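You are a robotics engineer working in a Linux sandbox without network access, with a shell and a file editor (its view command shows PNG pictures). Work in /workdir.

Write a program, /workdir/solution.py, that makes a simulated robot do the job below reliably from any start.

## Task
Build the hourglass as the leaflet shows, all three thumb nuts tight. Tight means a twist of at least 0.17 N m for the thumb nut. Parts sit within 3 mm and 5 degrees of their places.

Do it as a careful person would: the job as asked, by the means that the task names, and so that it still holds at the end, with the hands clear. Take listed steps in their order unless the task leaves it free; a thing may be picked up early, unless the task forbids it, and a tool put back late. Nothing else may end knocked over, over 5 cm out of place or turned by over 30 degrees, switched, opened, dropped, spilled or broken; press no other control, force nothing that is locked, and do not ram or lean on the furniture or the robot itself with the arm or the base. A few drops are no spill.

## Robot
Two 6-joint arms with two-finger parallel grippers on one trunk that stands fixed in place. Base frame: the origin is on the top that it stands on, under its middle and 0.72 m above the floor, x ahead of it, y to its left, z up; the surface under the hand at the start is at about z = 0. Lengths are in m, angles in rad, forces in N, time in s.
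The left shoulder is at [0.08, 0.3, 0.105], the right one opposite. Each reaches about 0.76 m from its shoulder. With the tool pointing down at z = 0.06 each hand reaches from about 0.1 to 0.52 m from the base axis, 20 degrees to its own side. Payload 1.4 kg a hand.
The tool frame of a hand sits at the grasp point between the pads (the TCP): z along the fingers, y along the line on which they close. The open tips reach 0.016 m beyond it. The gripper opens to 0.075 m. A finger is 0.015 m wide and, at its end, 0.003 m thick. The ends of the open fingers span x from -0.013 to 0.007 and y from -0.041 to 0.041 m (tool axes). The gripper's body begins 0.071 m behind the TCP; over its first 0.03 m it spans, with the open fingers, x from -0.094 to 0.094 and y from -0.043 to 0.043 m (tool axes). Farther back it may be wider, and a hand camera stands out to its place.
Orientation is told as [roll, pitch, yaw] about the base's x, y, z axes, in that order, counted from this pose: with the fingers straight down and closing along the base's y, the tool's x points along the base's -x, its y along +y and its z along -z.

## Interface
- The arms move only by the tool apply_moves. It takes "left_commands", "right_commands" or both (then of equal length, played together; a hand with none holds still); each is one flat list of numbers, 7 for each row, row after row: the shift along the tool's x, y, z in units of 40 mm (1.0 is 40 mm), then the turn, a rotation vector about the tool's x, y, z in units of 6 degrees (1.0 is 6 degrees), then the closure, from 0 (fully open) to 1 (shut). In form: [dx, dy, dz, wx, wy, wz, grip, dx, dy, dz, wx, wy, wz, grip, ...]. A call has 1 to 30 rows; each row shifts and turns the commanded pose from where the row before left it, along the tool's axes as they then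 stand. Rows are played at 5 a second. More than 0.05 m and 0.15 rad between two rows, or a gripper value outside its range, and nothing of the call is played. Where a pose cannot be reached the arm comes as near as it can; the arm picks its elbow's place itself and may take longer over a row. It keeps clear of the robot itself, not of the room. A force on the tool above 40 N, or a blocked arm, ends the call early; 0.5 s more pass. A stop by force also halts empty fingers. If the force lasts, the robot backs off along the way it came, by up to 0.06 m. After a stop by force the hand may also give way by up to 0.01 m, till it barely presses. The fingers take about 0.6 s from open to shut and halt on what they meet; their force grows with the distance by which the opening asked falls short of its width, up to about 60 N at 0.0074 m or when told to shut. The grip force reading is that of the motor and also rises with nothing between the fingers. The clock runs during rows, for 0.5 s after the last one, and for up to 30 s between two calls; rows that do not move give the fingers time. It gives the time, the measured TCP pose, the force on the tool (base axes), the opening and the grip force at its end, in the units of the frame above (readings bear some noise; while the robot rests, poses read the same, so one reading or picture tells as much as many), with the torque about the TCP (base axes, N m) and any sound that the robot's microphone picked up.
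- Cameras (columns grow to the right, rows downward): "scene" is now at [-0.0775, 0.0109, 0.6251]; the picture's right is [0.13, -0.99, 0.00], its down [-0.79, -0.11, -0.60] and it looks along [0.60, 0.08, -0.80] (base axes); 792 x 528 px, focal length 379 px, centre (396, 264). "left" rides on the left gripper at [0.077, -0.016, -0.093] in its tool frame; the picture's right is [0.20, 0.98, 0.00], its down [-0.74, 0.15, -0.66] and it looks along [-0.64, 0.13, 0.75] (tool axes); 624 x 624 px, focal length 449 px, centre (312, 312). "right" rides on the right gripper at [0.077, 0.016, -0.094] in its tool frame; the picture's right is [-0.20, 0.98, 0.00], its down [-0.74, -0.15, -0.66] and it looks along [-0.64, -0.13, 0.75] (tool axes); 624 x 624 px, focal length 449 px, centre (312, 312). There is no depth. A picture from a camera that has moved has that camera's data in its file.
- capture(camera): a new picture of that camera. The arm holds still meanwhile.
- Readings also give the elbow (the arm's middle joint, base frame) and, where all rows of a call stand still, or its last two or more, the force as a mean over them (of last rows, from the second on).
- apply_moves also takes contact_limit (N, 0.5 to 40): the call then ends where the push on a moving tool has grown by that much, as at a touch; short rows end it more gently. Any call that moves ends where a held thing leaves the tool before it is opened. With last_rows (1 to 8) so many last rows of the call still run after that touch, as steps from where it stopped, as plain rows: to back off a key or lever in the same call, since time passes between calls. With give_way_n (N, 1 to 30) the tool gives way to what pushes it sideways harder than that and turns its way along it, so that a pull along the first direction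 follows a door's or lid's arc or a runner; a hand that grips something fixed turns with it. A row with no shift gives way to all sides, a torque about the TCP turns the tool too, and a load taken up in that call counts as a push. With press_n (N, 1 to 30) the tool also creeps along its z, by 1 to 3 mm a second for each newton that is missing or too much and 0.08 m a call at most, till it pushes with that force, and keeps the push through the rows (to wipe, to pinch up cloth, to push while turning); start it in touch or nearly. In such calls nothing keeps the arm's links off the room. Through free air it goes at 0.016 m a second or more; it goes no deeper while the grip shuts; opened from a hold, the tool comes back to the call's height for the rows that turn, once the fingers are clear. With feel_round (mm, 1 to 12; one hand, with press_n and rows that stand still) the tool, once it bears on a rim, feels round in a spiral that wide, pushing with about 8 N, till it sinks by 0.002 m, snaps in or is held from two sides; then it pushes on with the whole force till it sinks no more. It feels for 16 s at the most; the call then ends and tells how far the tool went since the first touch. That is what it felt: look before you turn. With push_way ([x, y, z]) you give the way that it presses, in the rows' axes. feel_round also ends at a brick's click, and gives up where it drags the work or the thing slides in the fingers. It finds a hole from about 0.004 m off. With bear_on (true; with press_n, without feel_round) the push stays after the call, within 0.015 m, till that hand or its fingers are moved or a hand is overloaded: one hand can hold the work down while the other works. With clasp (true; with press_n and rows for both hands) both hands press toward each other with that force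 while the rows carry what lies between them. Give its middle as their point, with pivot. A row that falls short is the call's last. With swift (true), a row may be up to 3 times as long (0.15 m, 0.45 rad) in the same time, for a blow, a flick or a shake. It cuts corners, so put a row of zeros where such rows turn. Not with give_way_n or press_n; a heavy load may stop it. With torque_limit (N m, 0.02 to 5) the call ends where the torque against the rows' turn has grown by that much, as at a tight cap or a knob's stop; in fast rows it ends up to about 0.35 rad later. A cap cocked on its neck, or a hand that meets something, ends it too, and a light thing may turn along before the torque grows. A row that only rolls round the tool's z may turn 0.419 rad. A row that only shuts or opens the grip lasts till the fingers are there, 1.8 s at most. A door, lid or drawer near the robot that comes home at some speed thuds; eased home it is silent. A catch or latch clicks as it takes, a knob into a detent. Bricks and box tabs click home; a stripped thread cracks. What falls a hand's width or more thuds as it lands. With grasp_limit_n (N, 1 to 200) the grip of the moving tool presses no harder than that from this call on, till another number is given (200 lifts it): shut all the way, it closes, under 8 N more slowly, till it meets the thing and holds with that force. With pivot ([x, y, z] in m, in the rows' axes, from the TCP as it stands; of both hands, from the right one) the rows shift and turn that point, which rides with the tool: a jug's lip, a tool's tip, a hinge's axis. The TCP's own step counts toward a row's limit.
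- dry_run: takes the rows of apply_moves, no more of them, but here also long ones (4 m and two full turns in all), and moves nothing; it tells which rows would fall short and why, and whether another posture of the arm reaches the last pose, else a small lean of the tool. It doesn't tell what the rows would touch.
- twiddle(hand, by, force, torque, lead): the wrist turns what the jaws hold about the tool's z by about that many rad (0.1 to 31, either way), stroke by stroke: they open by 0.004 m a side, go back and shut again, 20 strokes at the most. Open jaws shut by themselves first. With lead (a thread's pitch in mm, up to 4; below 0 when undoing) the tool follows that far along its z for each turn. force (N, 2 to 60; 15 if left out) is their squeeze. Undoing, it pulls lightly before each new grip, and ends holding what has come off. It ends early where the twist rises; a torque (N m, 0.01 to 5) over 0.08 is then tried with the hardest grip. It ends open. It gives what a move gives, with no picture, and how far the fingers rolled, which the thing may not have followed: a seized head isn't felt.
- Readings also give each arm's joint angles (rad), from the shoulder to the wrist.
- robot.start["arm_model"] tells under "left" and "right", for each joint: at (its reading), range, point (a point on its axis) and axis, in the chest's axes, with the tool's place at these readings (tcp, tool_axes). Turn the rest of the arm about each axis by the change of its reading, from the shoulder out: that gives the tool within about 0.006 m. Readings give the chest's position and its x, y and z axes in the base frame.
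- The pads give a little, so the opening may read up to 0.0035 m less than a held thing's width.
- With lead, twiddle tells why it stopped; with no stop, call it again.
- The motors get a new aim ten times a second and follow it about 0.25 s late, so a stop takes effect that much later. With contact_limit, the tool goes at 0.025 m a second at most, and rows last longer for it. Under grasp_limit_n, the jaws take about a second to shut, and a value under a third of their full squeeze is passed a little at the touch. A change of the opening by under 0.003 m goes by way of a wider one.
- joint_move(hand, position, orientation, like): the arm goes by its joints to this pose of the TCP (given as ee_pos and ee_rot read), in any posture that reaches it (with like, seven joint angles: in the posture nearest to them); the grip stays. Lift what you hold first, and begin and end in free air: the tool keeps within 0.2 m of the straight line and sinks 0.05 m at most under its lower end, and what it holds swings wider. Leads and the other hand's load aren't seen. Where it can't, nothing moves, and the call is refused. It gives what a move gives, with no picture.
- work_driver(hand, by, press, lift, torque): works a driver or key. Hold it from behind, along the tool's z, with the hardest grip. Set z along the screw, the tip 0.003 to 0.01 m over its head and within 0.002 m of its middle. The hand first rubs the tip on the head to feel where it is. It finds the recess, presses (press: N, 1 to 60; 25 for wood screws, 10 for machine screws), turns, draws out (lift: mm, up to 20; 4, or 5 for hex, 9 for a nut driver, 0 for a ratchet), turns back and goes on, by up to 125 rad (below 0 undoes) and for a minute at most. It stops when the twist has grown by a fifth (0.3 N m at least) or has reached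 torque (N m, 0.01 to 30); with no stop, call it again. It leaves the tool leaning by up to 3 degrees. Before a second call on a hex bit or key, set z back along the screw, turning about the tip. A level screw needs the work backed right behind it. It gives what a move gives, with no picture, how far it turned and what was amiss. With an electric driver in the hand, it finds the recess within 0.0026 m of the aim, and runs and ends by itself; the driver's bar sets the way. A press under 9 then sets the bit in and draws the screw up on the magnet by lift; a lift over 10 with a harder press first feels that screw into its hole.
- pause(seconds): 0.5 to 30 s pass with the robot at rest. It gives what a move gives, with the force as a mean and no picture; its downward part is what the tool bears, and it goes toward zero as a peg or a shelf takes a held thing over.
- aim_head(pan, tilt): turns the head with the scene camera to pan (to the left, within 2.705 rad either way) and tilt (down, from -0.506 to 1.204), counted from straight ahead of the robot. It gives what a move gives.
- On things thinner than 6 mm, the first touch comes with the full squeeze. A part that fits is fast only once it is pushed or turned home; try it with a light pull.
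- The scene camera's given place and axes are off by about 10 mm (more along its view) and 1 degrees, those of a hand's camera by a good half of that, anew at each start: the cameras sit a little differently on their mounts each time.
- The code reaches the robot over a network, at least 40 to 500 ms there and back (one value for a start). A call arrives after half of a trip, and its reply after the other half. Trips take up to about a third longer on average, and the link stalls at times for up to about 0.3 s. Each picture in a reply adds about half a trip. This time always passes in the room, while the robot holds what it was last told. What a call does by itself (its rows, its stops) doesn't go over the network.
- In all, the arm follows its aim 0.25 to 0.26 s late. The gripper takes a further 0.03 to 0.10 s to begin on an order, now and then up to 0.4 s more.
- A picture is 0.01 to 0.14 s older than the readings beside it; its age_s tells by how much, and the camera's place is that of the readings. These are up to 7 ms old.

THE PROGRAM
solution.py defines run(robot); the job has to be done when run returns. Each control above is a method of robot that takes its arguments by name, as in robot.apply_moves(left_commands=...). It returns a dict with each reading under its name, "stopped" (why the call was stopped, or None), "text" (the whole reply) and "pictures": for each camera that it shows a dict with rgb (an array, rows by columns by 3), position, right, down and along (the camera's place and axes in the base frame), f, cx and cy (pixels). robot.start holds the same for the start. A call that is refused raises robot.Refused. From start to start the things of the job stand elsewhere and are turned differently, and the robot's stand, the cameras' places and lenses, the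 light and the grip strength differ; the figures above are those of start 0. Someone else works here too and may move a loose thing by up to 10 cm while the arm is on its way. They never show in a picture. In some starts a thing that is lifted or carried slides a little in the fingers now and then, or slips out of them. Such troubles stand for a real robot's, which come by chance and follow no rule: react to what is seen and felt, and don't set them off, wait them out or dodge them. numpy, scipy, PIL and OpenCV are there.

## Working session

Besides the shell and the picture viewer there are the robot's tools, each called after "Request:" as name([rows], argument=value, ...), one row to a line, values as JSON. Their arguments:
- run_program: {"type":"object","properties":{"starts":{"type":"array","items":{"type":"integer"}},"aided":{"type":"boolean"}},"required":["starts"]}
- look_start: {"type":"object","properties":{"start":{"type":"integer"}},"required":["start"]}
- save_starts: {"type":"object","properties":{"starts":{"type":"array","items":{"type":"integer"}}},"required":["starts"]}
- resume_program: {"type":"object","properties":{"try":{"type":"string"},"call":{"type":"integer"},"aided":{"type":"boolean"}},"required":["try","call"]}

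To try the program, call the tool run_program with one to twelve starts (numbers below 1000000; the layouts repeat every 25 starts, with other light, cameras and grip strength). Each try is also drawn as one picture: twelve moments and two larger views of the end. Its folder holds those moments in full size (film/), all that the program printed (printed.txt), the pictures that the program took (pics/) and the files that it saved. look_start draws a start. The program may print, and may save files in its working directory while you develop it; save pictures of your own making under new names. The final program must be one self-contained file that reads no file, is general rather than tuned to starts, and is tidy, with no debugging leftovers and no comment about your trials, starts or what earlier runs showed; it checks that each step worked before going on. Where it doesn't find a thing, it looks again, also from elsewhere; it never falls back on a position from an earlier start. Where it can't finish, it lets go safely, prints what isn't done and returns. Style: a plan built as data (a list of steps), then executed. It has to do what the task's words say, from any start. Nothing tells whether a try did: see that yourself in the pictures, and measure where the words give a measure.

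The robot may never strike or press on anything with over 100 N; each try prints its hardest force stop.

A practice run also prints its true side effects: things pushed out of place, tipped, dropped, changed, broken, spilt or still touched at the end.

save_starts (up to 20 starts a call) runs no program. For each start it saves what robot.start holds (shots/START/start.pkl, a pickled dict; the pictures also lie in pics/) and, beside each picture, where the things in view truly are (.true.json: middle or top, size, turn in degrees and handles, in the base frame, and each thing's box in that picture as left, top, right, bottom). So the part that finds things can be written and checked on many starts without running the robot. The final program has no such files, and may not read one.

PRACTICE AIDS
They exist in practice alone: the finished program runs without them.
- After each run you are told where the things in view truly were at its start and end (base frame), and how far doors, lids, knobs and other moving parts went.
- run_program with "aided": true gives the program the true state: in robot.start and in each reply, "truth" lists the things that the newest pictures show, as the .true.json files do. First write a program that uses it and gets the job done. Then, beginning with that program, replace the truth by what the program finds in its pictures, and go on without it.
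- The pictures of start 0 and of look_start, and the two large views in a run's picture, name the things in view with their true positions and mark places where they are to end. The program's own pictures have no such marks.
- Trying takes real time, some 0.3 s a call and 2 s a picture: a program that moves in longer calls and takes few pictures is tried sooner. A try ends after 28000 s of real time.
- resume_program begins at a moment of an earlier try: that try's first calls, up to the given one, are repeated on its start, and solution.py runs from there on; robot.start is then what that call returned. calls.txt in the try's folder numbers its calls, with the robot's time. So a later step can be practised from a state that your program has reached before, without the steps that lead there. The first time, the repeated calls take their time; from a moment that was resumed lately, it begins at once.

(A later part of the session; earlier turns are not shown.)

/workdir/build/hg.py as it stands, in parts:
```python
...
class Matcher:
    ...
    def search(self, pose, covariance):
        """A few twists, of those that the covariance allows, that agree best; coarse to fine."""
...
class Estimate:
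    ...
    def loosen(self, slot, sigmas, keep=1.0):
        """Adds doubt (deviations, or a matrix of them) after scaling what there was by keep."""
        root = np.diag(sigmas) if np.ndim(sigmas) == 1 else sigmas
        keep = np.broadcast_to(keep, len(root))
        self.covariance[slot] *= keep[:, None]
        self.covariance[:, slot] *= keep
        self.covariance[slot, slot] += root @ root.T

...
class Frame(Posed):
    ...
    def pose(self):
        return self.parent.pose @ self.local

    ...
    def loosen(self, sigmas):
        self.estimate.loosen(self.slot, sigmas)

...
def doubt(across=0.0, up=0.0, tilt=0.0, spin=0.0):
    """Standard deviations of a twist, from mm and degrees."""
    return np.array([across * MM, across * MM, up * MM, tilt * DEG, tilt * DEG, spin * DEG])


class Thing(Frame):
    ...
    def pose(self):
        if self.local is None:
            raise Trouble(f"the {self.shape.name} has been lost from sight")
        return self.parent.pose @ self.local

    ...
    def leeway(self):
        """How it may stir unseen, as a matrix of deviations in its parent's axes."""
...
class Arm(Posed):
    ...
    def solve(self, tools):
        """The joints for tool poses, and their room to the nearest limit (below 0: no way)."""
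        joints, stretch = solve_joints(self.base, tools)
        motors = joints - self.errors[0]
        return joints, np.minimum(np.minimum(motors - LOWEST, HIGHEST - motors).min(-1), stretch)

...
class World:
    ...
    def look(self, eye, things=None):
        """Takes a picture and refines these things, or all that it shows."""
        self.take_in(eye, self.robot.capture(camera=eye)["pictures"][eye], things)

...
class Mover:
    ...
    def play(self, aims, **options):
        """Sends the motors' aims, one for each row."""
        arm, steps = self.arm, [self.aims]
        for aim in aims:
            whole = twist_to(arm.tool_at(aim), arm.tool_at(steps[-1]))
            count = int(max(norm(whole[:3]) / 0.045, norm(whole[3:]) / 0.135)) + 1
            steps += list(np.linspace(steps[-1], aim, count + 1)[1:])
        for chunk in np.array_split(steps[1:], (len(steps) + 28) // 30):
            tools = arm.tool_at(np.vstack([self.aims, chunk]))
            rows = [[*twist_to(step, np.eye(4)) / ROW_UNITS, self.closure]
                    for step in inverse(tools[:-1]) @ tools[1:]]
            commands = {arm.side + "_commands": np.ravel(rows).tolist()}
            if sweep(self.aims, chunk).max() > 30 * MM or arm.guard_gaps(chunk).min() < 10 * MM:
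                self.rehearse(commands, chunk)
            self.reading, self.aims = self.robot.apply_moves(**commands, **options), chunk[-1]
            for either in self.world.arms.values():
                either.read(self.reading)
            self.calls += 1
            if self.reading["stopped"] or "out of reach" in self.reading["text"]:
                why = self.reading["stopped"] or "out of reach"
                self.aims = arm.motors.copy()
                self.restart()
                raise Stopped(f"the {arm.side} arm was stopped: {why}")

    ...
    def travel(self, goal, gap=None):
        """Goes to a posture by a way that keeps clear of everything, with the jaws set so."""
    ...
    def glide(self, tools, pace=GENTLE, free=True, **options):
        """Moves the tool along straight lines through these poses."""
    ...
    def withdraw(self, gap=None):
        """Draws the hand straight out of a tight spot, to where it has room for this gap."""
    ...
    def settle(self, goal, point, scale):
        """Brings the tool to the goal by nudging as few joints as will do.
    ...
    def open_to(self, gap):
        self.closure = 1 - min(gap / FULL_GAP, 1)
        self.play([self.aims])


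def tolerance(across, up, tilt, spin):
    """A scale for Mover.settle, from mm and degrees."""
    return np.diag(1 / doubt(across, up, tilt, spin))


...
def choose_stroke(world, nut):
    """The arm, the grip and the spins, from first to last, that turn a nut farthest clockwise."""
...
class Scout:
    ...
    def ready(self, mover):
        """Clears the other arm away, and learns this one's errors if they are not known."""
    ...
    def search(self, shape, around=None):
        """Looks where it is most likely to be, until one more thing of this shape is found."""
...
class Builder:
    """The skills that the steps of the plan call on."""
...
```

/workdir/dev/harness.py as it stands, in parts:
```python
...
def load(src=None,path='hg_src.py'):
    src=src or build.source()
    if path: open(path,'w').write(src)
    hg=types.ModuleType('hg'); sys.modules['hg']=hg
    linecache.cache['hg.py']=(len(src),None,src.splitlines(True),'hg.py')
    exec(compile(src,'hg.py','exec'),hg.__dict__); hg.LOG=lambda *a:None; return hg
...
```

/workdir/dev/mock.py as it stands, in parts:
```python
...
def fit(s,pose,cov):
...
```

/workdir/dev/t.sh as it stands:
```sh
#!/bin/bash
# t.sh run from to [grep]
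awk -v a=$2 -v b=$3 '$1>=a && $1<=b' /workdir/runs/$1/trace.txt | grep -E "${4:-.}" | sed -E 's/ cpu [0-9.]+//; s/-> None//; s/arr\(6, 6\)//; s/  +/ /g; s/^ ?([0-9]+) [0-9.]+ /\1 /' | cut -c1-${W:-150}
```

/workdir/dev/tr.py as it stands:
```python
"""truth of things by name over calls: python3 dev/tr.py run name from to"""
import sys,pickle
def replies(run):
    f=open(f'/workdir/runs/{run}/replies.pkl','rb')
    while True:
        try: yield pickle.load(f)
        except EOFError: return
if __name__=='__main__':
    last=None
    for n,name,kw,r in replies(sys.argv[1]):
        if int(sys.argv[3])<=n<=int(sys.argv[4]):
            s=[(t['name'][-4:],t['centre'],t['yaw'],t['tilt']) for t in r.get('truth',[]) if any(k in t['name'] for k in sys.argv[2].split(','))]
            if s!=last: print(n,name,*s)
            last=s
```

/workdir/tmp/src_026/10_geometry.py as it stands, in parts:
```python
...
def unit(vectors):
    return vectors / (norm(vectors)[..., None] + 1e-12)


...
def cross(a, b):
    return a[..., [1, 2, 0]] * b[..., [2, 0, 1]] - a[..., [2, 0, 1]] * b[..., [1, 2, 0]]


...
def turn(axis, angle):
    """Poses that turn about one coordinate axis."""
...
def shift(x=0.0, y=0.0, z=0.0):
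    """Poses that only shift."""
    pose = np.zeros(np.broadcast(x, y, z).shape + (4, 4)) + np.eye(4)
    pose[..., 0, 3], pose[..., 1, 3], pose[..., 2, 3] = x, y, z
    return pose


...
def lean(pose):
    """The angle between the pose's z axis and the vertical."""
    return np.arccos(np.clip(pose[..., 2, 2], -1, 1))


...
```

```bash
cd /workdir; for x in "67 1022 1060" "70 602 620" "74 696 730" "65 732 748"; do set -- $x; echo "== $1"; python3 dev/tr.py 026_start$1 "marble,cork,bulb" $2 $3 | sed 's/capture/c/; s/apply_moves/m/; s/, /,/g' | cut -c1-330 | awk 'NR<=1 || NR%2==0' | head -9; W=200 dev/t.sh 026_start$1 $2 $3 "look|release" | head -7; done
```

```text
== 67
1022 c ('foot',[0.392,0.219,0.092],136.0,0) ('bulb',[0.394,0.218,0.09],-117.0,0) ('ring',[0.393,0.218,0.161],-106.0,0) ('ring',[0.393,0.219,0.019],-119.0,0) (' top',[0.393,0.219,0.18],16.0,2)
1024 m ('foot',[0.392,0.219,0.092],136.0,0) ('bulb',[0.394,0.218,0.09],-117.0,0) ('ring',[0.393,0.218,0.161],-106.0,0) ('ring',[0.393,0.219,0.019],-119.0,0) (' top',[0.393,0.219,0.179],16.0,2)
1033 m ('foot',[0.392,0.219,0.092],136.0,0) ('bulb',[0.394,0.218,0.09],-117.0,0) ('ring',[0.393,0.218,0.161],-106.0,0) ('ring',[0.393,0.219,0.019],-119.0,0) (' top',[0.393,0.219,0.178],16.0,3)
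1038 m ('foot',[0.392,0.219,0.092],136.0,0) ('bulb',[0.394,0.218,0.09],-117.0,0) ('ring',[0.393,0.219,0.161],-107.0,0) ('ring',[0.393,0.219,0.019],-119.0,0) (' top',[0.393,0.219,0.167],16.0,0)
1022 look right foot(12,-11,-1) bulb(12,-11,-0) colu(11,-14,-1 t0/180) coll(10,-11,-1) colu(10,-10,-1) top(12,-11,-0 t2/2)
1037 release left top
1041 look left foot(12,-11,-1) top(12,-11,1) leaf(7,-18,0) nut(7,-16,0)
1048 look left foot(12,-11,-1) top(12,-11,-1) boar(16,-19,-0) plan
1049 look left foot(12,-11,-1) top(12,-12,-0) boar(16,-19,-0) plan
1055 look left nut(-0,-10,0)
1058 look left nut(-0,-10,0)
== 70
602 c ('foot',[0.356,0.209,0.092],-131.0,0) ('bulb',[0.356,0.207,0.09],147.0,0) ('ring',[0.355,0.207,0.161],-153.0,0) ('ring',[0.356,0.207,0.019],19.0,0) (' top',[0.356,0.209,0.183],-132.0,3)
604 m ('foot',[0.356,0.209,0.092],-131.0,0) ('bulb',[0.356,0.207,0.09],147.0,0) ('ring',[0.355,0.207,0.161],-153.0,0) ('ring',[0.356,0.207,0.019],19.0,0) (' top',[0.356,0.209,0.182],-132.0,3)
607 m ('foot',[0.356,0.209,0.092],-131.0,0) ('bulb',[0.356,0.207,0.09],147.0,0) ('ring',[0.355,0.207,0.161],-153.0,0) ('ring',[0.356,0.207,0.019],19.0,0) (' top',[0.356,0.209,0.182],-130.0,2)
615 m ('foot',[0.356,0.209,0.092],-131.0,0) ('bulb',[0.356,0.207,0.09],147.0,0) ('ring',[0.355,0.207,0.162],-154.0,5) ('ring',[0.356,0.208,0.019],19.0,0) (' top',[0.356,0.208,0.171],-131.0,4)
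602 look right foot(-5,5,-0) bulb(-5,4,1) colu(-5,5,-1) coll(-5,6,-1) colu(-5,5,-1) coll(-6,5,0) top(-5,4,0 t3/3)
614 release left top
618 look left top(-5,6,-1 t4/4) leaf(2,7,0) boar(-6,9,-0)
== 74
696 c ('foot',[0.371,0.014,0.092],42.0,0) ('bulb',[0.371,0.012,0.09],53.0,0) ('ring',[0.371,0.013,0.019],-133.0,0) (' top',[0.371,0.014,0.18],163.0,2)
698 m ('foot',[0.371,0.014,0.092],42.0,0) ('bulb',[0.371,0.012,0.09],53.0,0) ('ring',[0.371,0.013,0.019],-133.0,0) (' top',[0.372,0.014,0.179],163.0,2)
702 m ('foot',[0.371,0.014,0.092],42.0,0) ('bulb',[0.371,0.012,0.09],53.0,0) ('ring',[0.371,0.013,0.019],-133.0,0) (' top',[0.371,0.014,0.179],164.0,2)
708 m ('foot',[0.371,0.014,0.092],42.0,0) ('bulb',[0.371,0.012,0.09],53.0,0) ('ring',[0.371,0.013,0.019],-133.0,0) (' top',[0.371,0.013,0.167],162.0,0)
725 c ('foot',[0.371,0.014,0.092],42.0,0) ('bulb',[0.371,0.012,0.09],53.0,0) ('ring',[0.371,0.013,0.019],-133.0,0) (' top',[0.371,0.013,0.167],162.0,0)
696 look left foot(5,-17,-1) bulb(5,-17,0) colu(7,-16,0) coll(2,-16,-0) colu(3,-17,-0) coll(6,-15,-0) colu(6,-19,-0) coll(5,-20,-1) top(6,-16,0 t2/2)
707 release right top
711 look right foot(5,-17,-1) top(4,-17,2) leaf(5,-24,0) plan
718 look right foot(5,-17,-1) top(6,-16,1) boar(14,-25,-0) coll(3,-16,-0)
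719 look right foot(5,-17,-1) top(6,-16,0) boar(14,-25,-0) coll(3,-16,-0)
725 look right leaf(5,-23,0) nut(-3,-15,0)
728 look right leaf(5,-23,0) nut(-5,-12,0)
== 65
732 c ('foot',[0.465,0.145,0.092],-50.0,0) ('bulb',[0.466,0.146,0.09],-66.0,0) ('ring',[0.465,0.146,0.161],85.0,0) ('ring',[0.466,0.146,0.019],10.0,0) (' top',[0.466,0.145,0.182],-51.0,2)
735 m ('foot',[0.465,0.145,0.092],-50.0,0) ('bulb',[0.466,0.146,0.09],-66.0,0) ('ring',[0.465,0.146,0.161],85.0,0) ('ring',[0.466,0.146,0.019],10.0,0) (' top',[0.465,0.145,0.181],-50.0,2)
738 m ('foot',[0.465,0.145,0.092],-50.0,0) ('bulb',[0.466,0.146,0.09],-66.0,0) ('ring',[0.465,0.146,0.161],85.0,0) ('ring',[0.466,0.146,0.019],10.0,0) (' top',[0.465,0.145,0.182],-49.0,2)
743 m ('foot',[0.465,0.145,0.092],-50.0,0) ('bulb',[0.466,0.146,0.09],-66.0,0) ('ring',[0.465,0.146,0.161],85.0,0) ('ring',[0.466,0.146,0.019],10.0,0) (' top',[0.465,0.145,0.181],-51.0,2)
732 look right bulb(-2,13,0) colu(-2,14,-1) colu(-2,12,-1) colu(0,12,-0) coll(-2,12,-1) top(-2,12,1 t2/2)
743 release left top
747 look left top(-1,12,0) leaf(4,14,0)
748 look left top(-1,12,0) leaf(4,14,0)
```

```bash
cd /workdir; for x in "67 1033 1038" "70 608 616" "74 702 709" "65 738 745"; do set -- $x; echo "== $1"; python3 dev/tr.py 026_start$1 "marble top" $2 $3 | sed 's/capture/c/; s/apply_moves/m/; s/, /,/g' | cut -c1-130 ; W=200 dev/t.sh 026_start$1 $2 $3 "glide|settle|open" | head -7; done
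```

```text
== 67
1033 m (' top',[0.393,0.219,0.178],16.0,3)
1037 m (' top',[0.393,0.22,0.167],16.0,0)
1038 m (' top',[0.393,0.219,0.167],16.0,0)
1035 settle P[384.2 171.4 194.1] [0.405 0.208 0.173] -> False calls 7
1037 glide arr(1, 4, 4) 0.011 calls 2
1038 open_to 0.065 calls 1
== 70
608 m (' top',[0.356,0.209,0.182],-130.0,2)
614 m (' top',[0.356,0.208,0.173],-131.0,2)
615 m (' top',[0.356,0.208,0.171],-131.0,4)
612 settle P[356.1 253.1 194.5] [0.351 0.214 0.176] -> False calls 8
614 glide arr(1, 4, 4) 0.011 calls 2
615 open_to 0.065 calls 1
== 74
702 m (' top',[0.371,0.014,0.179],164.0,2)
707 m (' top',[0.371,0.013,0.181],163.0,2)
708 m (' top',[0.371,0.013,0.167],162.0,0)
705 settle P[393.6 -40.8 193.3] [ 0.377 -0.002 0.174] -> False calls 7
707 glide arr(1, 4, 4) 0.011 calls 2
708 open_to 0.065 calls 1
== 65
738 m (' top',[0.465,0.145,0.182],-49.0,2)
739 m (' top',[0.465,0.145,0.182],-50.0,2)
743 m (' top',[0.465,0.145,0.181],-51.0,2)
744 m (' top',[0.464,0.145,0.167],-50.0,0)
741 settle P[439.5 125.7 196.4] [0.464 0.157 0.176] -> False calls 7
743 glide arr(1, 4, 4) 0.011 calls 2
744 open_to 0.065 calls 1
```

```bash
cd /workdir; grep -n "def circle" -A6 src/10_geometry.py; grep -n "NUT_START\|NUT_LEVEL\|^LEVERS" src/*.py | head -5; cat > tmp/x1.py <<'E'
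import sys, os, re
sys.path.insert(0, '/workdir/dev')
import harness, numpy as np
def run(robot):
    hg = harness.load(); hg.TRIES = 3
    start=int(re.search(r'start(\d+)',os.getcwd())[1]) if 'start' in os.getcwd() else 0
    MM=.001; shift,turn,Z=hg.shift,hg.turn,2
    def screw_on(self, seat):
        world=self.world; spy=world.robot
        nut=self.fit(seat)
        def truth():
            T=[x for x in spy.truth if 'nut' in x['name']]
            F=[x for x in spy.truth if 'foot' in x['name']]
            if not T: return 'none'
            x=max(T,key=lambda x:x['centre'][2]); return 'z %.0f yaw %s tilt %s foot %s'%(x['centre'][2]*1000,x['yaw'],x['tilt'],F and (F[0]['centre'][:2],F[0]['yaw']))
        arm, grip, spins = hg.choose_stroke(world, nut)
        mover=self.movers[arm.side]; self.scout.ready(mover)
        spin=spins[len(spins)//2]
        def tool(lift=0.0):
            place=(world.foot.pose@seat.pose)[:2,3]
            return shift(*place,max(nut.pose[2,3]-1.5*MM,hg.NUT_LEVEL)+lift)@turn(Z,spin)@grip.tool
        mover.travel(arm.solve(tool(30*MM))[0],grip.opening)
        world.look(arm.side,[world.foot,nut])
        mover.glide(tool(),hg.SLOW); mover.settle(tool(),nut.middle,hg.tolerance(1.5,1.5,4,8))
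        hg.LOG('X begin',truth(),'tilt %.0f'%np.degrees(hg.lean(grip.tool@hg.POINT_DOWN)))
        V=[(28,10,7,12),(28,10,10,12),(28,10,10,20),(28,13,10,16),(32,10,12,16),(28,7,9,12)]
        V=V[start%6:]+V[:start%6]
        def orbits(n,gap,a,b,pace):
            if abs(arm.gap-gap*MM)>1.5*MM: mover.open_to(gap*MM)
            t=tool(); side=hg.unit(t[:3,1]*[1,1,0]); along=np.cross(side,hg.UP)
            ang=np.arange(1,12*n+1)*np.pi/6
            offs=np.outer(np.cos(ang),along)*a*MM+np.outer(np.sin(ang),side)*b*MM
            offs=np.vstack([along*a*MM*.7,offs[:-1],0*side])
            t0=spy.t
            mover.glide(shift(*offs.T)@t,pace*MM,free=False)
            hg.LOG('X orbits',n,gap,a,b,pace,'%.1fs'%(spy.t-t0),truth())
        for v in V:
            for n in (1,1): orbits(n,*v)
            nut.loosen(hg.doubt(.1,1,.2)); world.foot.loosen(.3*world.foot.leeway()); world.look(arm.side,[world.foot,nut]); hg.LOG('X est %.1f'%(nut.local[2,3]*1000+9))
        for i in range(4):
            orbits(4,28,10,10,14)
            nut.loosen(hg.doubt(.1,1,.2)); world.foot.loosen(.3*world.foot.leeway()); world.look(arm.side,[world.foot,nut]); hg.LOG('X est %.1f'%(nut.local[2,3]*1000+9))
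        mover.open_to(grip.opening); mover.withdraw()
    hg.Builder.screw_on=screw_on
    hg.Builder.let_go=lambda s:None
    harness.run(robot, hg, minutes=16, steps=[0,1,12+start//6%3])
E
cp tmp/x1.py solution.py; sed -n 1,60p dev/mock.py | cut -c1-170
```

```text
101:def circle(count):
102-    angles = np.arange(count) * 2 * np.pi / count
103-    return np.c_[np.cos(angles), np.sin(angles), np.zeros(count)]
104-
105-
106-COMPASS = unit(np.array([way for way in itertools.product((-1, 0, 1), repeat=3) if any(way)]))
107-
src/20_shapes.py:8:COLUMN_LEVEL, TOP_LEVEL, NUT_LEVEL = 43 * MM, 161 * MM, 173 * MM
src/20_shapes.py:9:NUT_START = 179 * MM   # where a nut rests before its thread takes
src/80_room.py:121:LEVERS = np.array([0.42, 0.42, 0.4, 0.25, 0.2, 0.13])
src/92_skills.py:303:        rest[:3, 3] = *was[:2, 3], NUT_START if seat.shape is NUT else seat.pose[2, 3]
src/92_skills.py:335:        slack = NUT_START - NUT_LEVEL if part.shape is NUT else 0
"""kinematic mock of the robot with ideal vision: logic checks only.  python3 dev/mock.py layout"""
import sys, os; sys.path.insert(0,'/workdir/dev')
import harness, numpy as np
from lay import LAY, true_pose
k=int(sys.argv[1]); d='/workdir/tmp/mock/%d'%k; os.system('rm -rf '+d); os.makedirs(d); os.chdir(d)
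hg=harness.load(); from hg import *
import pickle
rng=np.random.default_rng(k+int(os.environ.get('SEED',0)))
class T:
    def __init__(s,shape,pose): s.shape,s.pose=shape,pose; s.on=None
class A: pass
class Mock:
    class Refused(Exception): pass
    def __init__(s):
        st=pickle.load(open('/workdir/shots/%d/start.pkl'%k,'rb')); s.t=0
        s.things=[T(sh,true_pose(hg,x,sh)) for x in LAY[k%25] for sh in set(INVENTORY) if sh.name==x['name'].replace('faux ','')]
        for sh in (BOARD,):
            pass
        s.foot=next(t for t in s.things if t.shape is FOOT); s.arms={}; s.w=World(type('R',(),{'start':st}))
        for side,a in s.w.arms.items():
            m=s.arms[side]=A(); m.a=a; m.motors=a.motors.copy(); m.cmd=a.tool_at(a.motors); m.bias=rng.normal(size=6)*OFFSET_DOUBT*.8; m.gap=.075; m.held=None; m.loaded=F
            m.cam=nudge(a.mount,rng.normal(size=6)*doubt(4,4,.3,.3)); m.fr=FRICTION*rng.uniform(.7,1.3,6)
        s.cam0=st['pictures']['scene']; s.pan0,s.tilt0=s.pan,s.tilt=st['head pan, tilt']; s.camerr=rng.normal(size=6)*doubt(5,10,.5,.5); s.worst={}
        hands={e:s.reply(e)['pictures'][e] for e in ('left','right')}; s.start=s.reply('scene'); s.start['pictures'].update(hands)
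    def tool(s,m): return m.a.tool_at(m.motors+m.bias)
    def reply(s,eye=None):
        r={'stopped':None,'time_s':s.t,'text':'','pictures':{}}
        for side,m in s.arms.items():
            P=m.a.tool_at(m.motors); R=(P@inverse(POINT_DOWN))[:3,:3]
            r.update({side+'_ee_pos':P[:3,3].tolist(),side+'_ee_rot':[np.arctan2(R[2,1],R[2,2]),-np.arcsin(R[2,0]),np.arctan2(R[1,0],R[0,0])],side+'_finger_gap':m.gap,
                      side+'_ft_torque':[0,0,.05+getattr(m.held,'tw',0)],side+'_wrist_force':[0,0,0],side+'_joint angles':list(np.insert(m.motors*[-m.a.sign,1,1,1,-m.a.si
        r['truth']=[{'name':t.shape.name,'centre':(t.pose@shift(z=t.shape.height/2))[:3,3],'yaw':0,'tilt':np.degrees(lean(t.pose))} for t in s.things if t.shape not in SC
        if eye:
            if eye=='scene':
                c=s.cam0; P=camera_pose(c['position'],[c['right'],c['down'],c['along']]); H=lambda p,t:shift(-.04,0,.6)@turn(Z,p)@turn(Y,t)
                P=H(s.pan,s.tilt)@inverse(H(s.pan0,s.tilt0))@P; s.eye=P@nudge(np.eye(4),s.camerr); f,W,Hh=379,792,528
            else: m=s.arms[eye]; P=m.a.tool_at(m.motors)@m.a.mount; s.eye=s.tool(m)@m.cam; f,W,Hh=449,624,624; s.hand=m
            r['pictures'][eye]=dict(position=P[:3,3],right=P[:3,0],down=P[:3,1],along=P[:3,2],f=f,cx=W/2,cy=Hh/2,size=(W,Hh))
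        return r
    def capture(s,camera): s.t+=.4; return s.reply(camera)
    def aim_head(s,pan,tilt): s.pan,s.tilt=pan,tilt; s.t+=1; return s.reply()
    def joint_move(s,**kw):
        m=s.arms[kw['hand']]; m.cmd=m.a.tool_at(m.motors); return s.reply()
    def dry_run(s,**kw):
        for side,m in s.arms.items():
            cmd=m.cmd
            for i,row in enumerate(np.reshape(kw.get(side+'_commands',[]),(-1,7))):
                cmd=cmd@nudge(np.eye(4),np.r_[row[:3]*.04,row[3:6]*6*DEG])
                if m.a.guard_gaps(m.a.solve(cmd)[0][None])[0]<-.001: return {'stopped':None,side+' hand would fall short':'row %d'%(i+1)}
        return {'stopped':None}
    def pause(s,seconds): s.t+=seconds; return s.reply()
    def drop(s,t):
        L=inverse(s.foot.pose)@t.pose; xy=L[:2,3]; rod=RODS[norm(RODS-xy).argmin()]; z=0; upright=lean(t.pose)<.6
        if t.shape in (COLLAR,COLUMN,NUT) and norm(rod-xy)<.005: xy=rod; z={COLLAR:.018,COLUMN:.043,NUT:min(.179,t.pose[2,3]) if t.on else .179}[t.shape]; t.on=True
        elif norm(xy)<.005: xy=0*xy; z={CORK:.155 if L[2,3]>.1 else .013,BULB:.014,TOP:.161}[t.shape]
        elif norm(xy)<.067: z=.018
        if z==0 and not upright:
            c=(t.pose@shift(z=t.shape.height/2))[:3,3]; spy_log('MOCK lay',(c[2]-t.shape.radius)*1000,np.degrees(lean(t.pose)))
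            t.pose=shift(c[0],c[1],t.shape.radius)@turn(Z,heading(t.pose[:3,2]))@turn(Y,np.pi/2)@shift(z=-t.shape.height/2)
        if upright:
```

Request:
run_program(starts=[25,26,27,28,30,34,41,47], aided=true)

```text
start 25: the simulator could not run this start; take another

start 26: the program ran to its end; ended at 209 s after 145 calls; force stops 0; side effects: none; picture: runs/027_start26/film.png
truly, at the start (base frame, m): marble foot middle [0.412, 0.139, 0.092], turned 120.0 degrees; glass bulb middle [0.538, 0.43, 0.076], turned 76.0 degrees; cork ring middle [0.443, 0.397, 0.006], turned 58.0 degrees; cork ring middle [0.214, 0.429, 0.006], turned 154.0 degrees; marble top middle [0.195, -0.092, 0.006], turned -69.0 degrees; brass collar middle [0.216, 0.261, 0.013], turned 86.0 degrees; walnut column middle [0.574, 0.337, 0.067], turned -138.0 degrees; brass collar middle [0.335, 0.322, 0.013], turned 37.0 degrees; walnut column middle [0.529, 0.297, 0.067], turned -138.0 degrees; brass collar middle [0.36, -0.044, 0.013], turned -47.0 degrees; walnut column middle [0.485, 0.257, 0.067], turned -138.0 degrees; thumb nut middle [0.293, 0.364, 0.009], turned -102.0 degrees; thumb nut middle [0.278, 0.17, 0.009], turned 81.0 degrees; thumb nut middle [0.085, 0.151, 0.009], turned 111.0 degrees; leaflet middle [0.54, -0.042, 0.133], turned -135.0 degrees
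truly, at the end (base frame, m): marble foot middle [0.41, 0.139, 0.092], turned 120.0 degrees; glass bulb middle [0.538, 0.43, 0.076], turned 76.0 degrees; cork ring middle [0.443, 0.397, 0.006], turned 58.0 degrees; marble top middle [0.195, -0.092, 0.006], turned -69.0 degrees; brass collar middle [0.216, 0.261, 0.013], turned 86.0 degrees; walnut column middle [0.574, 0.337, 0.067], turned -138.0 degrees; brass collar middle [0.335, 0.322, 0.013], turned 37.0 degrees; walnut column middle [0.529, 0.297, 0.067], turned -138.0 degrees; brass collar middle [0.36, -0.044, 0.013], turned -47.0 degrees; walnut column middle [0.485, 0.257, 0.067], turned -138.0 degrees; thumb nut middle [0.293, 0.364, 0.009], turned -102.0 degrees; thumb nut middle [0.366, 0.113, 0.188], turned 68.0 degrees; thumb nut middle [0.085, 0.151, 0.009], turned 111.0 degrees; leaflet middle [0.54, -0.042, 0.133], turned -135.0 degrees; parts board middle [0.556, 0.267, 0.012], turned -138.0 degrees
The hourglass is built.
step 13 calls 145 t 209 cpu 14 retries 0

start 27: the program ran to its end; ended at 278 s after 149 calls; force stops 0; side effects: none; picture: runs/027_start27/film.png
truly, at the start (base frame, m): marble foot middle [0.47, 0.15, 0.092], turned -45.0 degrees; glass bulb middle [0.745, 0.26, 0.076], turned -124.0 degrees; cork ring middle [0.302, 0.406, 0.006], turned 11.0 degrees; cork ring middle [0.403, 0.381, 0.006], turned 156.0 degrees; marble top middle [0.133, 0.115, 0.006], turned -67.0 degrees; brass collar middle [0.365, 0.319, 0.013], turned -114.0 degrees; walnut column middle [0.627, 0.364, 0.067], turned -152.0 degrees; brass collar middle [0.378, -0.16, 0.013], turned 85.0 degrees; walnut column middle [0.575, 0.336, 0.067], turned -152.0 degrees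; brass collar middle [0.291, 0.264, 0.013], turned 164.0 degrees; walnut column middle [0.522, 0.307, 0.067], turned -152.0 degrees; thumb nut middle [0.398, 0.042, 0.009], turned -43.0 degrees; thumb nut middle [0.298, 0.174, 0.009], turned -174.0 degrees; thumb nut middle [0.283, 0.095, 0.009], turned -123.0 degrees; parts board middle [0.594, 0.301, 0.012], turned -152.0 degrees; leaflet middle [0.601, -0.037, 0.133], turned -134.0 degrees
truly, at the end (base frame, m): marble foot middle [0.465, 0.15, 0.092], turned -48.0 degrees; glass bulb middle [0.745, 0.26, 0.076], turned -124.0 degrees; cork ring middle [0.302, 0.406, 0.006], turned 11.0 degrees; cork ring middle [0.403, 0.381, 0.006], turned 156.0 degrees; marble top middle [0.133, 0.115, 0.006], turned -67.0 degrees; brass collar middle [0.365, 0.319, 0.013], turned -114.0 degrees; walnut column middle [0.627, 0.364, 0.067], turned -152.0 degrees; brass collar middle [0.378, -0.16, 0.013], turned 85.0 degrees; walnut column middle [0.575, 0.336, 0.067], turned -152.0 degrees; brass collar middle [0.291, 0.264, 0.013], turned 164.0 degrees; walnut column middle [0.522, 0.307, 0.067], turned -152.0 degrees; thumb nut middle [0.417, 0.166, 0.188], turned -74.0 degrees; thumb nut middle [0.298, 0.174, 0.009], turned -174.0 degrees; thumb nut middle [0.283, 0.095, 0.009], turned -123.0 degrees; leaflet middle [0.601, -0.037, 0.133], turned -134.0 degrees; parts board middle [0.594, 0.301, 0.012], turned -152.0 degrees
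The hourglass is built.
step 13 calls 149 t 278 cpu 14 retries 0

start 28: the program ran to its end; ended at 254 s after 156 calls; force stops 0; side effects: none; picture: runs/027_start28/film.png
truly, at the start (base frame, m): marble foot middle [0.396, 0.142, 0.092], turned -129.0 degrees; glass bulb middle [0.475, 0.387, 0.076], turned 29.0 degrees; cork ring middle [0.391, 0.322, 0.006], turned -102.0 degrees; marble top middle [0.18, -0.062, 0.006], turned -145.0 degrees; brass collar middle [0.279, 0.006, 0.013], turned -124.0 degrees; walnut column middle [0.59, 0.307, 0.067], turned -137.0 degrees; brass collar middle [0.161, 0.104, 0.013], turned -153.0 degrees; walnut column middle [0.546, 0.266, 0.067], turned -137.0 degrees; brass collar middle [0.357, -0.038, 0.013], turned -46.0 degrees; walnut column middle [0.502, 0.225, 0.067], turned -137.0 degrees; thumb nut middle [0.288, 0.215, 0.009], turned 49.0 degrees; thumb nut middle [0.239, 0.039, 0.009], turned 64.0 degrees; thumb nut middle [0.086, 0.031, 0.009], turned -148.0 degrees; parts board middle [0.573, 0.237, 0.012], turned -137.0 degrees; leaflet middle [0.573, -0.068, 0.133], turned -135.0 degrees; faux plant middle [0.704, 0.456, 0.105], turned -135.0 degrees
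truly, at the end (base frame, m): marble foot middle [0.394, 0.142, 0.092], turned -126.0 degrees; glass bulb middle [0.475, 0.387, 0.076], turned 29.0 degrees; cork ring middle [0.568, 0.449, 0.006], turned -150.0 degrees; cork ring middle [0.391, 0.322, 0.006], turned -102.0 degrees; marble top middle [0.18, -0.062, 0.006], turned -145.0 degrees; brass collar middle [0.279, 0.006, 0.013], turned -124.0 degrees; brass collar middle [0.161, 0.104, 0.013], turned -153.0 degrees; brass collar middle [0.357, -0.038, 0.013], turned -46.0 degrees; walnut column middle [0.502, 0.225, 0.067], turned -137.0 degrees; thumb nut middle [0.288, 0.215, 0.009], turned 49.0 degrees; thumb nut middle [0.347, 0.122, 0.188], turned -22.0 degrees; thumb nut middle [0.086, 0.031, 0.009], turned -148.0 degrees; parts board middle [0.573, 0.237, 0.012], turned -137.0 degrees; leaflet middle [0.573, -0.068, 0.133], turned -135.0 degrees
The hourglass is built.
step 13 calls 156 t 254 cpu 15 retries 0

start 30: the program ran to its end; ended at 223 s after 152 calls; force stops 0; side effects: none; picture: runs/027_start30/film.png
truly, at the start (base frame, m): marble foot middle [0.421, 0.176, 0.092], turned -9.0 degrees; glass bulb middle [0.568, 0.122, 0.076], turned -41.0 degrees; cork ring middle [0.294, 0.383, 0.006], turned -26.0 degrees; cork ring middle [0.348, 0.311, 0.006], turned 122.0 degrees; marble top middle [0.33, -0.067, 0.006], turned -135.0 degrees; brass collar middle [0.282, 0.242, 0.013], turned -142.0 degrees; walnut column middle [0.646, 0.41, 0.067], turned -153.0 degrees; brass collar middle [0.206, 0.027, 0.013], turned -142.0 degrees; walnut column middle [0.592, 0.383, 0.067], turned -153.0 degrees; brass collar middle [0.193, 0.244, 0.013], turned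 169.0 degrees; walnut column middle [0.539, 0.355, 0.067], turned -153.0 degrees; thumb nut middle [0.297, 0.072, 0.009], turned 94.0 degrees; thumb nut middle [0.19, -0.114, 0.009], turned -87.0 degrees; thumb nut middle [0.197, 0.097, 0.009], turned -94.0 degrees; parts board middle [0.61, 0.347, 0.012], turned -153.0 degrees; leaflet middle [0.602, -0.059, 0.133], turned -135.0 degrees
truly, at the end (base frame, m): marble foot middle [0.422, 0.175, 0.092], turned -10.0 degrees; glass bulb middle [0.568, 0.122, 0.076], turned -41.0 degrees; cork ring middle [0.294, 0.383, 0.006], turned -26.0 degrees; cork ring middle [0.348, 0.311, 0.006], turned 122.0 degrees; marble top middle [0.33, -0.067, 0.006], turned -135.0 degrees; brass collar middle [0.282, 0.242, 0.013], turned -142.0 degrees; walnut column middle [0.646, 0.41, 0.067], turned -153.0 degrees; brass collar middle [0.206, 0.027, 0.013], turned -142.0 degrees; walnut column middle [0.592, 0.383, 0.067], turned -153.0 degrees; brass collar middle [0.193, 0.244, 0.013], turned 169.0 degrees; walnut column middle [0.539, 0.355, 0.067], turned -153.0 degrees; thumb nut middle [0.462, 0.143, 0.188], turned 95.0 degrees; thumb nut middle [0.19, -0.114, 0.009], turned -87.0 degrees; thumb nut middle [0.197, 0.097, 0.009], turned -94.0 degrees; leaflet middle [0.602, -0.059, 0.133], turned -135.0 degrees; parts board middle [0.61, 0.347, 0.012], turned -153.0 degrees
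The hourglass is built.
step 14 calls 152 t 223 cpu 13 retries 0

start 34: the program ran to its end; ended at 300 s after 189 calls; force stops 0; side effects: none; picture: runs/027_start34/film.png
truly, at the start (base frame, m): marble foot middle [0.422, 0.226, 0.092], turned 144.0 degrees; glass bulb middle [0.634, 0.259, 0.084], turned 55.0 degrees; cork ring middle [0.459, 0.47, 0.006], turned 51.0 degrees; cork ring middle [0.496, 0.056, 0.006], turned -128.0 degrees; marble top middle [0.356, -0.023, 0.006], turned -147.0 degrees; brass collar middle [0.295, 0.326, 0.013], turned -59.0 degrees; walnut column middle [0.635, 0.425, 0.067], turned -124.0 degrees; brass collar middle [0.227, -0.06, 0.013], turned -100.0 degrees; walnut column middle [0.602, 0.375, 0.067], turned -124.0 degrees; brass collar middle [0.47, 0.104, 0.013], turned 23.0 degrees; walnut column middle [0.568, 0.325, 0.067], turned -124.0 degrees; thumb nut middle [0.201, 0.024, 0.009], turned 150.0 degrees; thumb nut middle [0.436, 0.371, 0.009], turned 16.0 degrees; thumb nut middle [0.208, 0.287, 0.009], turned -162.0 degrees; leaflet middle [0.639, -0.026, 0.133], turned -135.0 degrees
truly, at the end (base frame, m): marble foot middle [0.425, 0.227, 0.092], turned 143.0 degrees; glass bulb middle [0.634, 0.259, 0.084], turned 55.0 degrees; cork ring middle [0.459, 0.47, 0.006], turned 51.0 degrees; cork ring middle [0.496, 0.056, 0.006], turned -128.0 degrees; marble top middle [0.356, -0.023, 0.006], turned -147.0 degrees; brass collar middle [0.295, 0.326, 0.013], turned -59.0 degrees; walnut column middle [0.635, 0.425, 0.067], turned -124.0 degrees; brass collar middle [0.227, -0.06, 0.013], turned -100.0 degrees; walnut column middle [0.602, 0.375, 0.067], turned -124.0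 degrees; brass collar middle [0.47, 0.104, 0.013], turned 23.0 degrees; walnut column middle [0.568, 0.325, 0.067], turned -124.0 degrees; thumb nut middle [0.201, 0.024, 0.009], turned 150.0 degrees; thumb nut middle [0.475, 0.22, 0.188], turned -52.0 degrees; thumb nut middle [0.208, 0.287, 0.009], turned -162.0 degrees; parts board middle [0.635, 0.352, 0.012], turned -124.0 degrees; leaflet middle [0.639, -0.026, 0.133], turned -135.0 degrees
The hourglass is built.
step 14 calls 189 t 300 cpu 15 retries 0

start 41: the program ran to its end; ended at 281 s after 165 calls; force stops 0; side effects: none; picture: runs/027_start41/film.png
truly, at the start (base frame, m): marble foot middle [0.407, 0.127, 0.092], turned -129.0 degrees; glass bulb middle [0.594, 0.41, 0.076], turned -29.0 degrees; cork ring middle [0.341, 0.3, 0.006], turned -17.0 degrees; cork ring middle [0.454, 0.333, 0.006], turned 159.0 degrees; marble top middle [0.273, -0.118, 0.006], turned -139.0 degrees; brass collar middle [0.276, 0.022, 0.013], turned -157.0 degrees; walnut column middle [0.579, 0.294, 0.067], turned -134.0 degrees; brass collar middle [0.114, 0.0, 0.013], turned -178.0 degrees; walnut column middle [0.537, 0.251, 0.067], turned -134.0 degrees; brass collar middle [0.272, 0.145, 0.013], turned -179.0 degrees; walnut column middle [0.496, 0.208, 0.067], turned -134.0 degrees; thumb nut middle [0.336, 0.032, 0.009], turned 118.0 degrees; thumb nut middle [0.24, 0.237, 0.009], turned -126.0 degrees; thumb nut middle [0.193, 0.04, 0.009], turned -118.0 degrees; parts board middle [0.566, 0.223, 0.012], turned -134.0 degrees; leaflet middle [0.563, -0.098, 0.133], turned -134.0 degrees
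truly, at the end (base frame, m): marble foot middle [0.407, 0.128, 0.092], turned -129.0 degrees; glass bulb middle [0.594, 0.41, 0.076], turned -29.0 degrees; cork ring middle [0.341, 0.3, 0.006], turned -17.0 degrees; cork ring middle [0.454, 0.333, 0.006], turned 159.0 degrees; marble top middle [0.273, -0.118, 0.006], turned -139.0 degrees; brass collar middle [0.276, 0.022, 0.013], turned -157.0 degrees; walnut column middle [0.579, 0.294, 0.067], turned -134.0 degrees; brass collar middle [0.114, 0.0, 0.013], turned -178.0 degrees; walnut column middle [0.537, 0.251, 0.067], turned -134.0 degrees; brass collar middle [0.272, 0.145, 0.013], turned -179.0 degrees; walnut column middle [0.496, 0.208, 0.067], turned -134.0 degrees; thumb nut middle [0.415, 0.179, 0.188], turned 39.0 degrees; thumb nut middle [0.24, 0.237, 0.009], turned -126.0 degrees; thumb nut middle [0.193, 0.04, 0.009], turned -118.0 degrees; parts board middle [0.566, 0.223, 0.012], turned -134.0 degrees; leaflet middle [0.563, -0.098, 0.133], turned -134.0 degrees
The hourglass is built.
step 12 calls 165 t 281 cpu 14 retries 0

start 47: the program ran to its end; ended at 381 s after 219 calls; force stops 0; side effects: none; picture: runs/027_start47/film.png
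truly, at the start (base frame, m): marble foot middle [0.172, -0.48, 0.092], turned 39.0 degrees; glass bulb middle [0.35, -0.199, 0.084], turned -17.0 degrees; cork ring middle [0.434, -0.213, 0.006], turned 171.0 degrees; cork ring middle [0.439, -0.324, 0.006], turned 113.0 degrees; marble top middle [0.43, -0.525, 0.006], turned -90.0 degrees; brass collar middle [0.429, -0.637, 0.013], turned 107.0 degrees; walnut column middle [0.236, -0.068, 0.067], turned -82.0 degrees; brass collar middle [0.359, -0.281, 0.013], turned 117.0 degrees; walnut column middle [0.244, -0.127, 0.067], turned -82.0 degrees; brass collar middle [0.446, -0.403, 0.013], turned -96.0 degrees; walnut column middle [0.253, -0.186, 0.067], turned -82.0 degrees; thumb nut middle [0.248, -0.331, 0.009], turned -79.0 degrees; thumb nut middle [0.327, -0.572, 0.009], turned 162.0 degrees; thumb nut middle [0.321, -0.493, 0.009], turned 140.0 degrees; faux plant middle [0.325, 0.171, 0.105], turned -90.0 degrees; planter liner middle [0.245, 0.285, 0.033], turned -90.0 degrees
truly, at the end (base frame, m): 
The hourglass is built.
step 13 calls 219 t 381 cpu 20 retries 0
```

```bash
cd /workdir; for s in 26 27 28 30 34 41 47; do echo == $s; grep -E " X (begin|orb)" runs/027_start$s/trace.txt | sed -E 's/.* X //; s/foot.*//; s/orbits //' | awk '/begin/{print;next}{printf "%s:%s,%s,%s,%s %s z%s y%s t%s | ", $1,$2,$3,$4,$5,$6,$8,$10,$12} END{print ""}' | sed 's/\.0 / /g' | cut -c1-700; done
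```

```text
== 26
begin z 188 yaw 151 tilt 0 
1:28,10,10,20 2.7s z188 y148 t0 | 1:28,10,10,20 2.8s z188 y145 t0 | 1:28,13,10,16 3.5s z188 y136 t0 | 1:28,13,10,16 3.3s z188 y126 t0 | 1:32,10,12,16 3.1s z188 y122 t0 | 1:32,10,12,16 3.1s z188 y117 t0 | 1:28,7,9,12 2.9s z188 y117 t0 | 1:28,7,9,12 2.9s z188 y116 t0 | 1:28,10,7,12 3.5s z188 y116 t0 | 1:28,10,7,12 3.3s z188 y115 t0 | 1:28,10,10,12 3.7s z188 y109 t0 | 1:28,10,10,12 3.8s z188 y106 t0 | 4:28,10,10,14 9.0s z188 y89 t0 | 4:28,10,10,14 9.0s z188 y73 t0 | 4:28,10,10,14 9.0s z188 y71 t0 | 4:28,10,10,14 9.1s z188 y68 t0 | 
== 27
begin z 188 yaw -47 tilt 0 
1:28,13,10,16 5.0s z188 y-50 t0 | 1:28,13,10,16 4.2s z188 y-57 t0 | 1:32,10,12,16 4.1s z188 y-62 t0 | 1:32,10,12,16 3.9s z188 y-63 t0 | 1:28,7,9,12 3.8s z188 y-63 t0 | 1:28,7,9,12 3.8s z188 y-63 t0 | 1:28,10,7,12 4.9s z188 y-63 t0 | 1:28,10,7,12 4.3s z188 y-63 t0 | 1:28,10,10,12 5.0s z188 y-63 t0 | 1:28,10,10,12 4.5s z188 y-64 t0 | 1:28,10,10,20 4.1s z188 y-64 t0 | 1:28,10,10,20 3.3s z188 y-64 t0 | 4:28,10,10,14 11.1s z188 y-65 t0 | 4:28,10,10,14 11.6s z188 y-66 t0 | 4:28,10,10,14 11.1s z188 y-70 t0 | 4:28,10,10,14 11.2s z188 y-74 t0 | 
== 28
begin z 188 yaw 36 tilt 0 
1:32,10,12,16 3.6s z188 y36 t0 | 1:32,10,12,16 3.3s z188 y35 t0 | 1:28,7,9,12 3.5s z188 y35 t0 | 1:28,7,9,12 3.1s z188 y35 t0 | 1:28,10,7,12 4.0s z188 y35 t0 | 1:28,10,7,12 3.5s z188 y36 t0 | 1:28,10,10,12 4.1s z188 y36 t0 | 1:28,10,10,12 3.7s z188 y35 t0 | 1:28,10,10,20 3.3s z188 y33 t0 | 1:28,10,10,20 2.9s z188 y32 t0 | 1:28,13,10,16 4.0s z188 y27 t0 | 1:28,13,10,16 3.5s z188 y15 t0 | 4:28,10,10,14 9.7s z188 y8 t0 | 4:28,10,10,14 9.6s z188 y8 t0 | 4:28,10,10,14 9.6s z188 y-2 t0 | 4:28,10,10,14 9.6s z188 y-22 t0 | 
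== 30
begin z 188 yaw 176 tilt 0 
1:28,10,7,12 3.5s z188 y175 t0 | 1:28,10,7,12 3.2s z188 y173 t0 | 1:28,10,10,12 3.6s z188 y167 t0 | 1:28,10,10,12 3.4s z188 y166 t0 | 1:28,10,10,20 2.9s z188 y164 t0 | 1:28,10,10,20 2.6s z188 y162 t0 | 1:28,13,10,16 3.6s z188 y157 t0 | 1:28,13,10,16 3.4s z188 y151 t0 | 1:32,10,12,16 3.0s z188 y149 t0 | 1:32,10,12,16 3.0s z188 y148 t0 | 1:28,7,9,12 2.9s z188 y148 t0 | 1:28,7,9,12 2.8s z188 y148 t0 | 4:28,10,10,14 8.8s z188 y132 t0 | 4:28,10,10,14 8.9s z188 y121 t0 | 4:28,10,10,14 8.9s z188 y109 t0 | 4:28,10,10,14 8.8s z188 y95 t0 | 
== 34
begin z 188 yaw 40 tilt 0 
1:32,10,12,16 3.7s z188 y32 t0 | 1:32,10,12,16 3.2s z188 y30 t0 | 1:28,7,9,12 3.0s z188 y30 t0 | 1:28,7,9,12 3.0s z188 y30 t0 | 1:28,10,7,12 3.7s z188 y30 t0 | 1:28,10,7,12 3.5s z188 y30 t0 | 1:28,10,10,12 4.0s z188 y30 t0 | 1:28,10,10,12 3.6s z188 y29 t0 | 1:28,10,10,20 3.2s z188 y29 t0 | 1:28,10,10,20 2.7s z188 y29 t0 | 1:28,13,10,16 3.8s z188 y26 t0 | 1:28,13,10,16 3.4s z188 y18 t0 | 4:28,10,10,14 9.3s z188 y1 t0 | 4:28,10,10,14 9.4s z188 y-12 t0 | 4:28,10,10,14 9.4s z188 y-31 t0 | 4:28,10,10,14 9.4s z188 y-52 t0 | 
== 41
begin z 188 yaw 110 tilt 0 
1:28,7,9,12 3.0s z188 y107 t0 | 1:28,7,9,12 3.3s z188 y106 t0 | 1:28,10,7,12 4.2s z188 y105 t0 | 1:28,10,7,12 3.6s z188 y103 t0 | 1:28,10,10,12 4.5s z188 y98 t0 | 1:28,10,10,12 3.8s z188 y95 t0 | 1:28,10,10,20 3.7s z188 y89 t0 | 1:28,10,10,20 3.1s z188 y86 t0 | 1:28,13,10,16 4.4s z188 y85 t0 | 1:28,13,10,16 3.9s z188 y84 t0 | 1:32,10,12,16 3.4s z188 y84 t0 | 1:32,10,12,16 3.5s z188 y83 t0 | 4:28,10,10,14 10.8s z188 y82 t0 | 4:28,10,10,14 10.1s z188 y72 t0 | 4:28,10,10,14 10.3s z188 y53 t0 | 4:28,10,10,14 10.2s z188 y39 t0 | 
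== 47
begin none tilt 33
1:28,7,9,12 4.3s z y t | 1:28,7,9,12 4.3s z y t | 1:28,10,7,12 4.5s z y t | 1:28,10,7,12 4.1s z y t | 1:28,10,10,12 5.2s z y t | 1:28,10,10,12 4.9s z y t | 1:28,10,10,20 4.3s z y t | 1:28,10,10,20 3.7s z y t | 1:28,13,10,16 4.7s z y t | 1:28,13,10,16 4.5s z y t | 1:32,10,12,16 4.9s z y t | 1:32,10,12,16 4.9s z y t | 4:28,10,10,14 16.0s z y t | 4:28,10,10,14 17.2s z y t | 4:28,10,10,14 17.3s z y t | 4:28,10,10,14 17.6s z y t | 
```

```bash
cd /workdir; for s in 26 27 28 34; do echo == $s; grep -E " X (begin|orb)" runs/027_start$s/trace.txt | sed -E 's/.*foot//' | uniq -c | tr '\n' ' '; echo; done; grep -E " X begin" -A8 runs/027_start27/trace.txt | cut -c1-120; python3 - <<'E'
import sys; sys.path.insert(0,'/workdir/dev')
from tr import replies
import numpy as np
np.set_printoptions(precision=2,suppress=True,linewidth=200)
R=list(replies('027_start27'))
for n,name,kw,r in R:
    if name=='apply_moves' and 108<n<122:
        c=np.reshape(kw['left_commands'],(-1,7)); print(n,len(c),r['left_ee_pos'],r['left_finger_gap'],r['left_wrist_force'])
        if n==116: print(np.cumsum(c[:,:3],0).T*40)
E
```

```text
== 26
      1  ([0.411, 0.139], 120.0) tilt 33      13  ([0.411, 0.139], 120.0)       2  ([0.411, 0.139], 121.0)       1  ([0.41, 0.139], 120.0) 
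== 27
      1  ([0.47, 0.15], -45.0) tilt 33       8  ([0.469, 0.151], -45.0)       4  ([0.468, 0.151], -45.0)       1  ([0.468, 0.151], -46.0)       1  ([0.467, 0.151], -46.0)       1  ([0.466, 0.15], -47.0)       1  ([0.465, 0.15], -48.0) 
== 28
      1  ([0.396, 0.142], -129.0) tilt 45       1  ([0.396, 0.142], -129.0)       4  ([0.396, 0.142], -128.0)       7  ([0.395, 0.142], -128.0)       1  ([0.395, 0.142], -127.0)       2  ([0.394, 0.142], -127.0)       1  ([0.394, 0.142], -126.0) 
== 34
      1  ([0.423, 0.226], 144.0) tilt 45      10  ([0.423, 0.226], 144.0)       1  ([0.424, 0.226], 143.0)       4  ([0.424, 0.227], 143.0)       1  ([0.425, 0.227], 143.0) 
  93  171.3  X begin z 188 yaw -47.0 tilt 0 foot ([0.47, 0.15], -45.0) tilt 33
  94  173.0  open_to 0.028 -> None calls 1 cpu 0.0
  96  178.0  glide arr(13, 4, 4) 0.016 -> None calls 2 cpu 0.0
  96  178.0  X orbits 1 28 13 10 16 5.0s z 188 yaw -50.0 tilt 0 foot ([0.469, 0.151], -45.0)
  98  182.2  glide arr(13, 4, 4) 0.016 -> None calls 2 cpu 0.0
  98  182.2  X orbits 1 28 13 10 16 4.2s z 188 yaw -57.0 tilt 0 foot ([0.469, 0.151], -45.0)
  99  182.2  look left cpu 0.1 foot(7,-15,-0) nut(7,-14,1)
  99  182.2  X est 189.3
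 100  184.2  open_to 0.032 -> None calls 1 cpu 0.0
110 12 [0.42, 0.1669, 0.1939] 0.0288 [1.5, -1.0, 1.3]
113 14 [0.4193, 0.1675, 0.1949] 0.0288 [2.6, -1.2, 1.3]
115 14 [0.4199, 0.1676, 0.194] 0.0288 [1.9, -0.5, 0.7]
118 14 [0.4196, 0.1682, 0.1941] 0.0288 [1.4, -0.3, 2.5]
120 15 [0.4197, 0.1673, 0.1955] 0.0288 [1.4, -1.7, 1.3]
```

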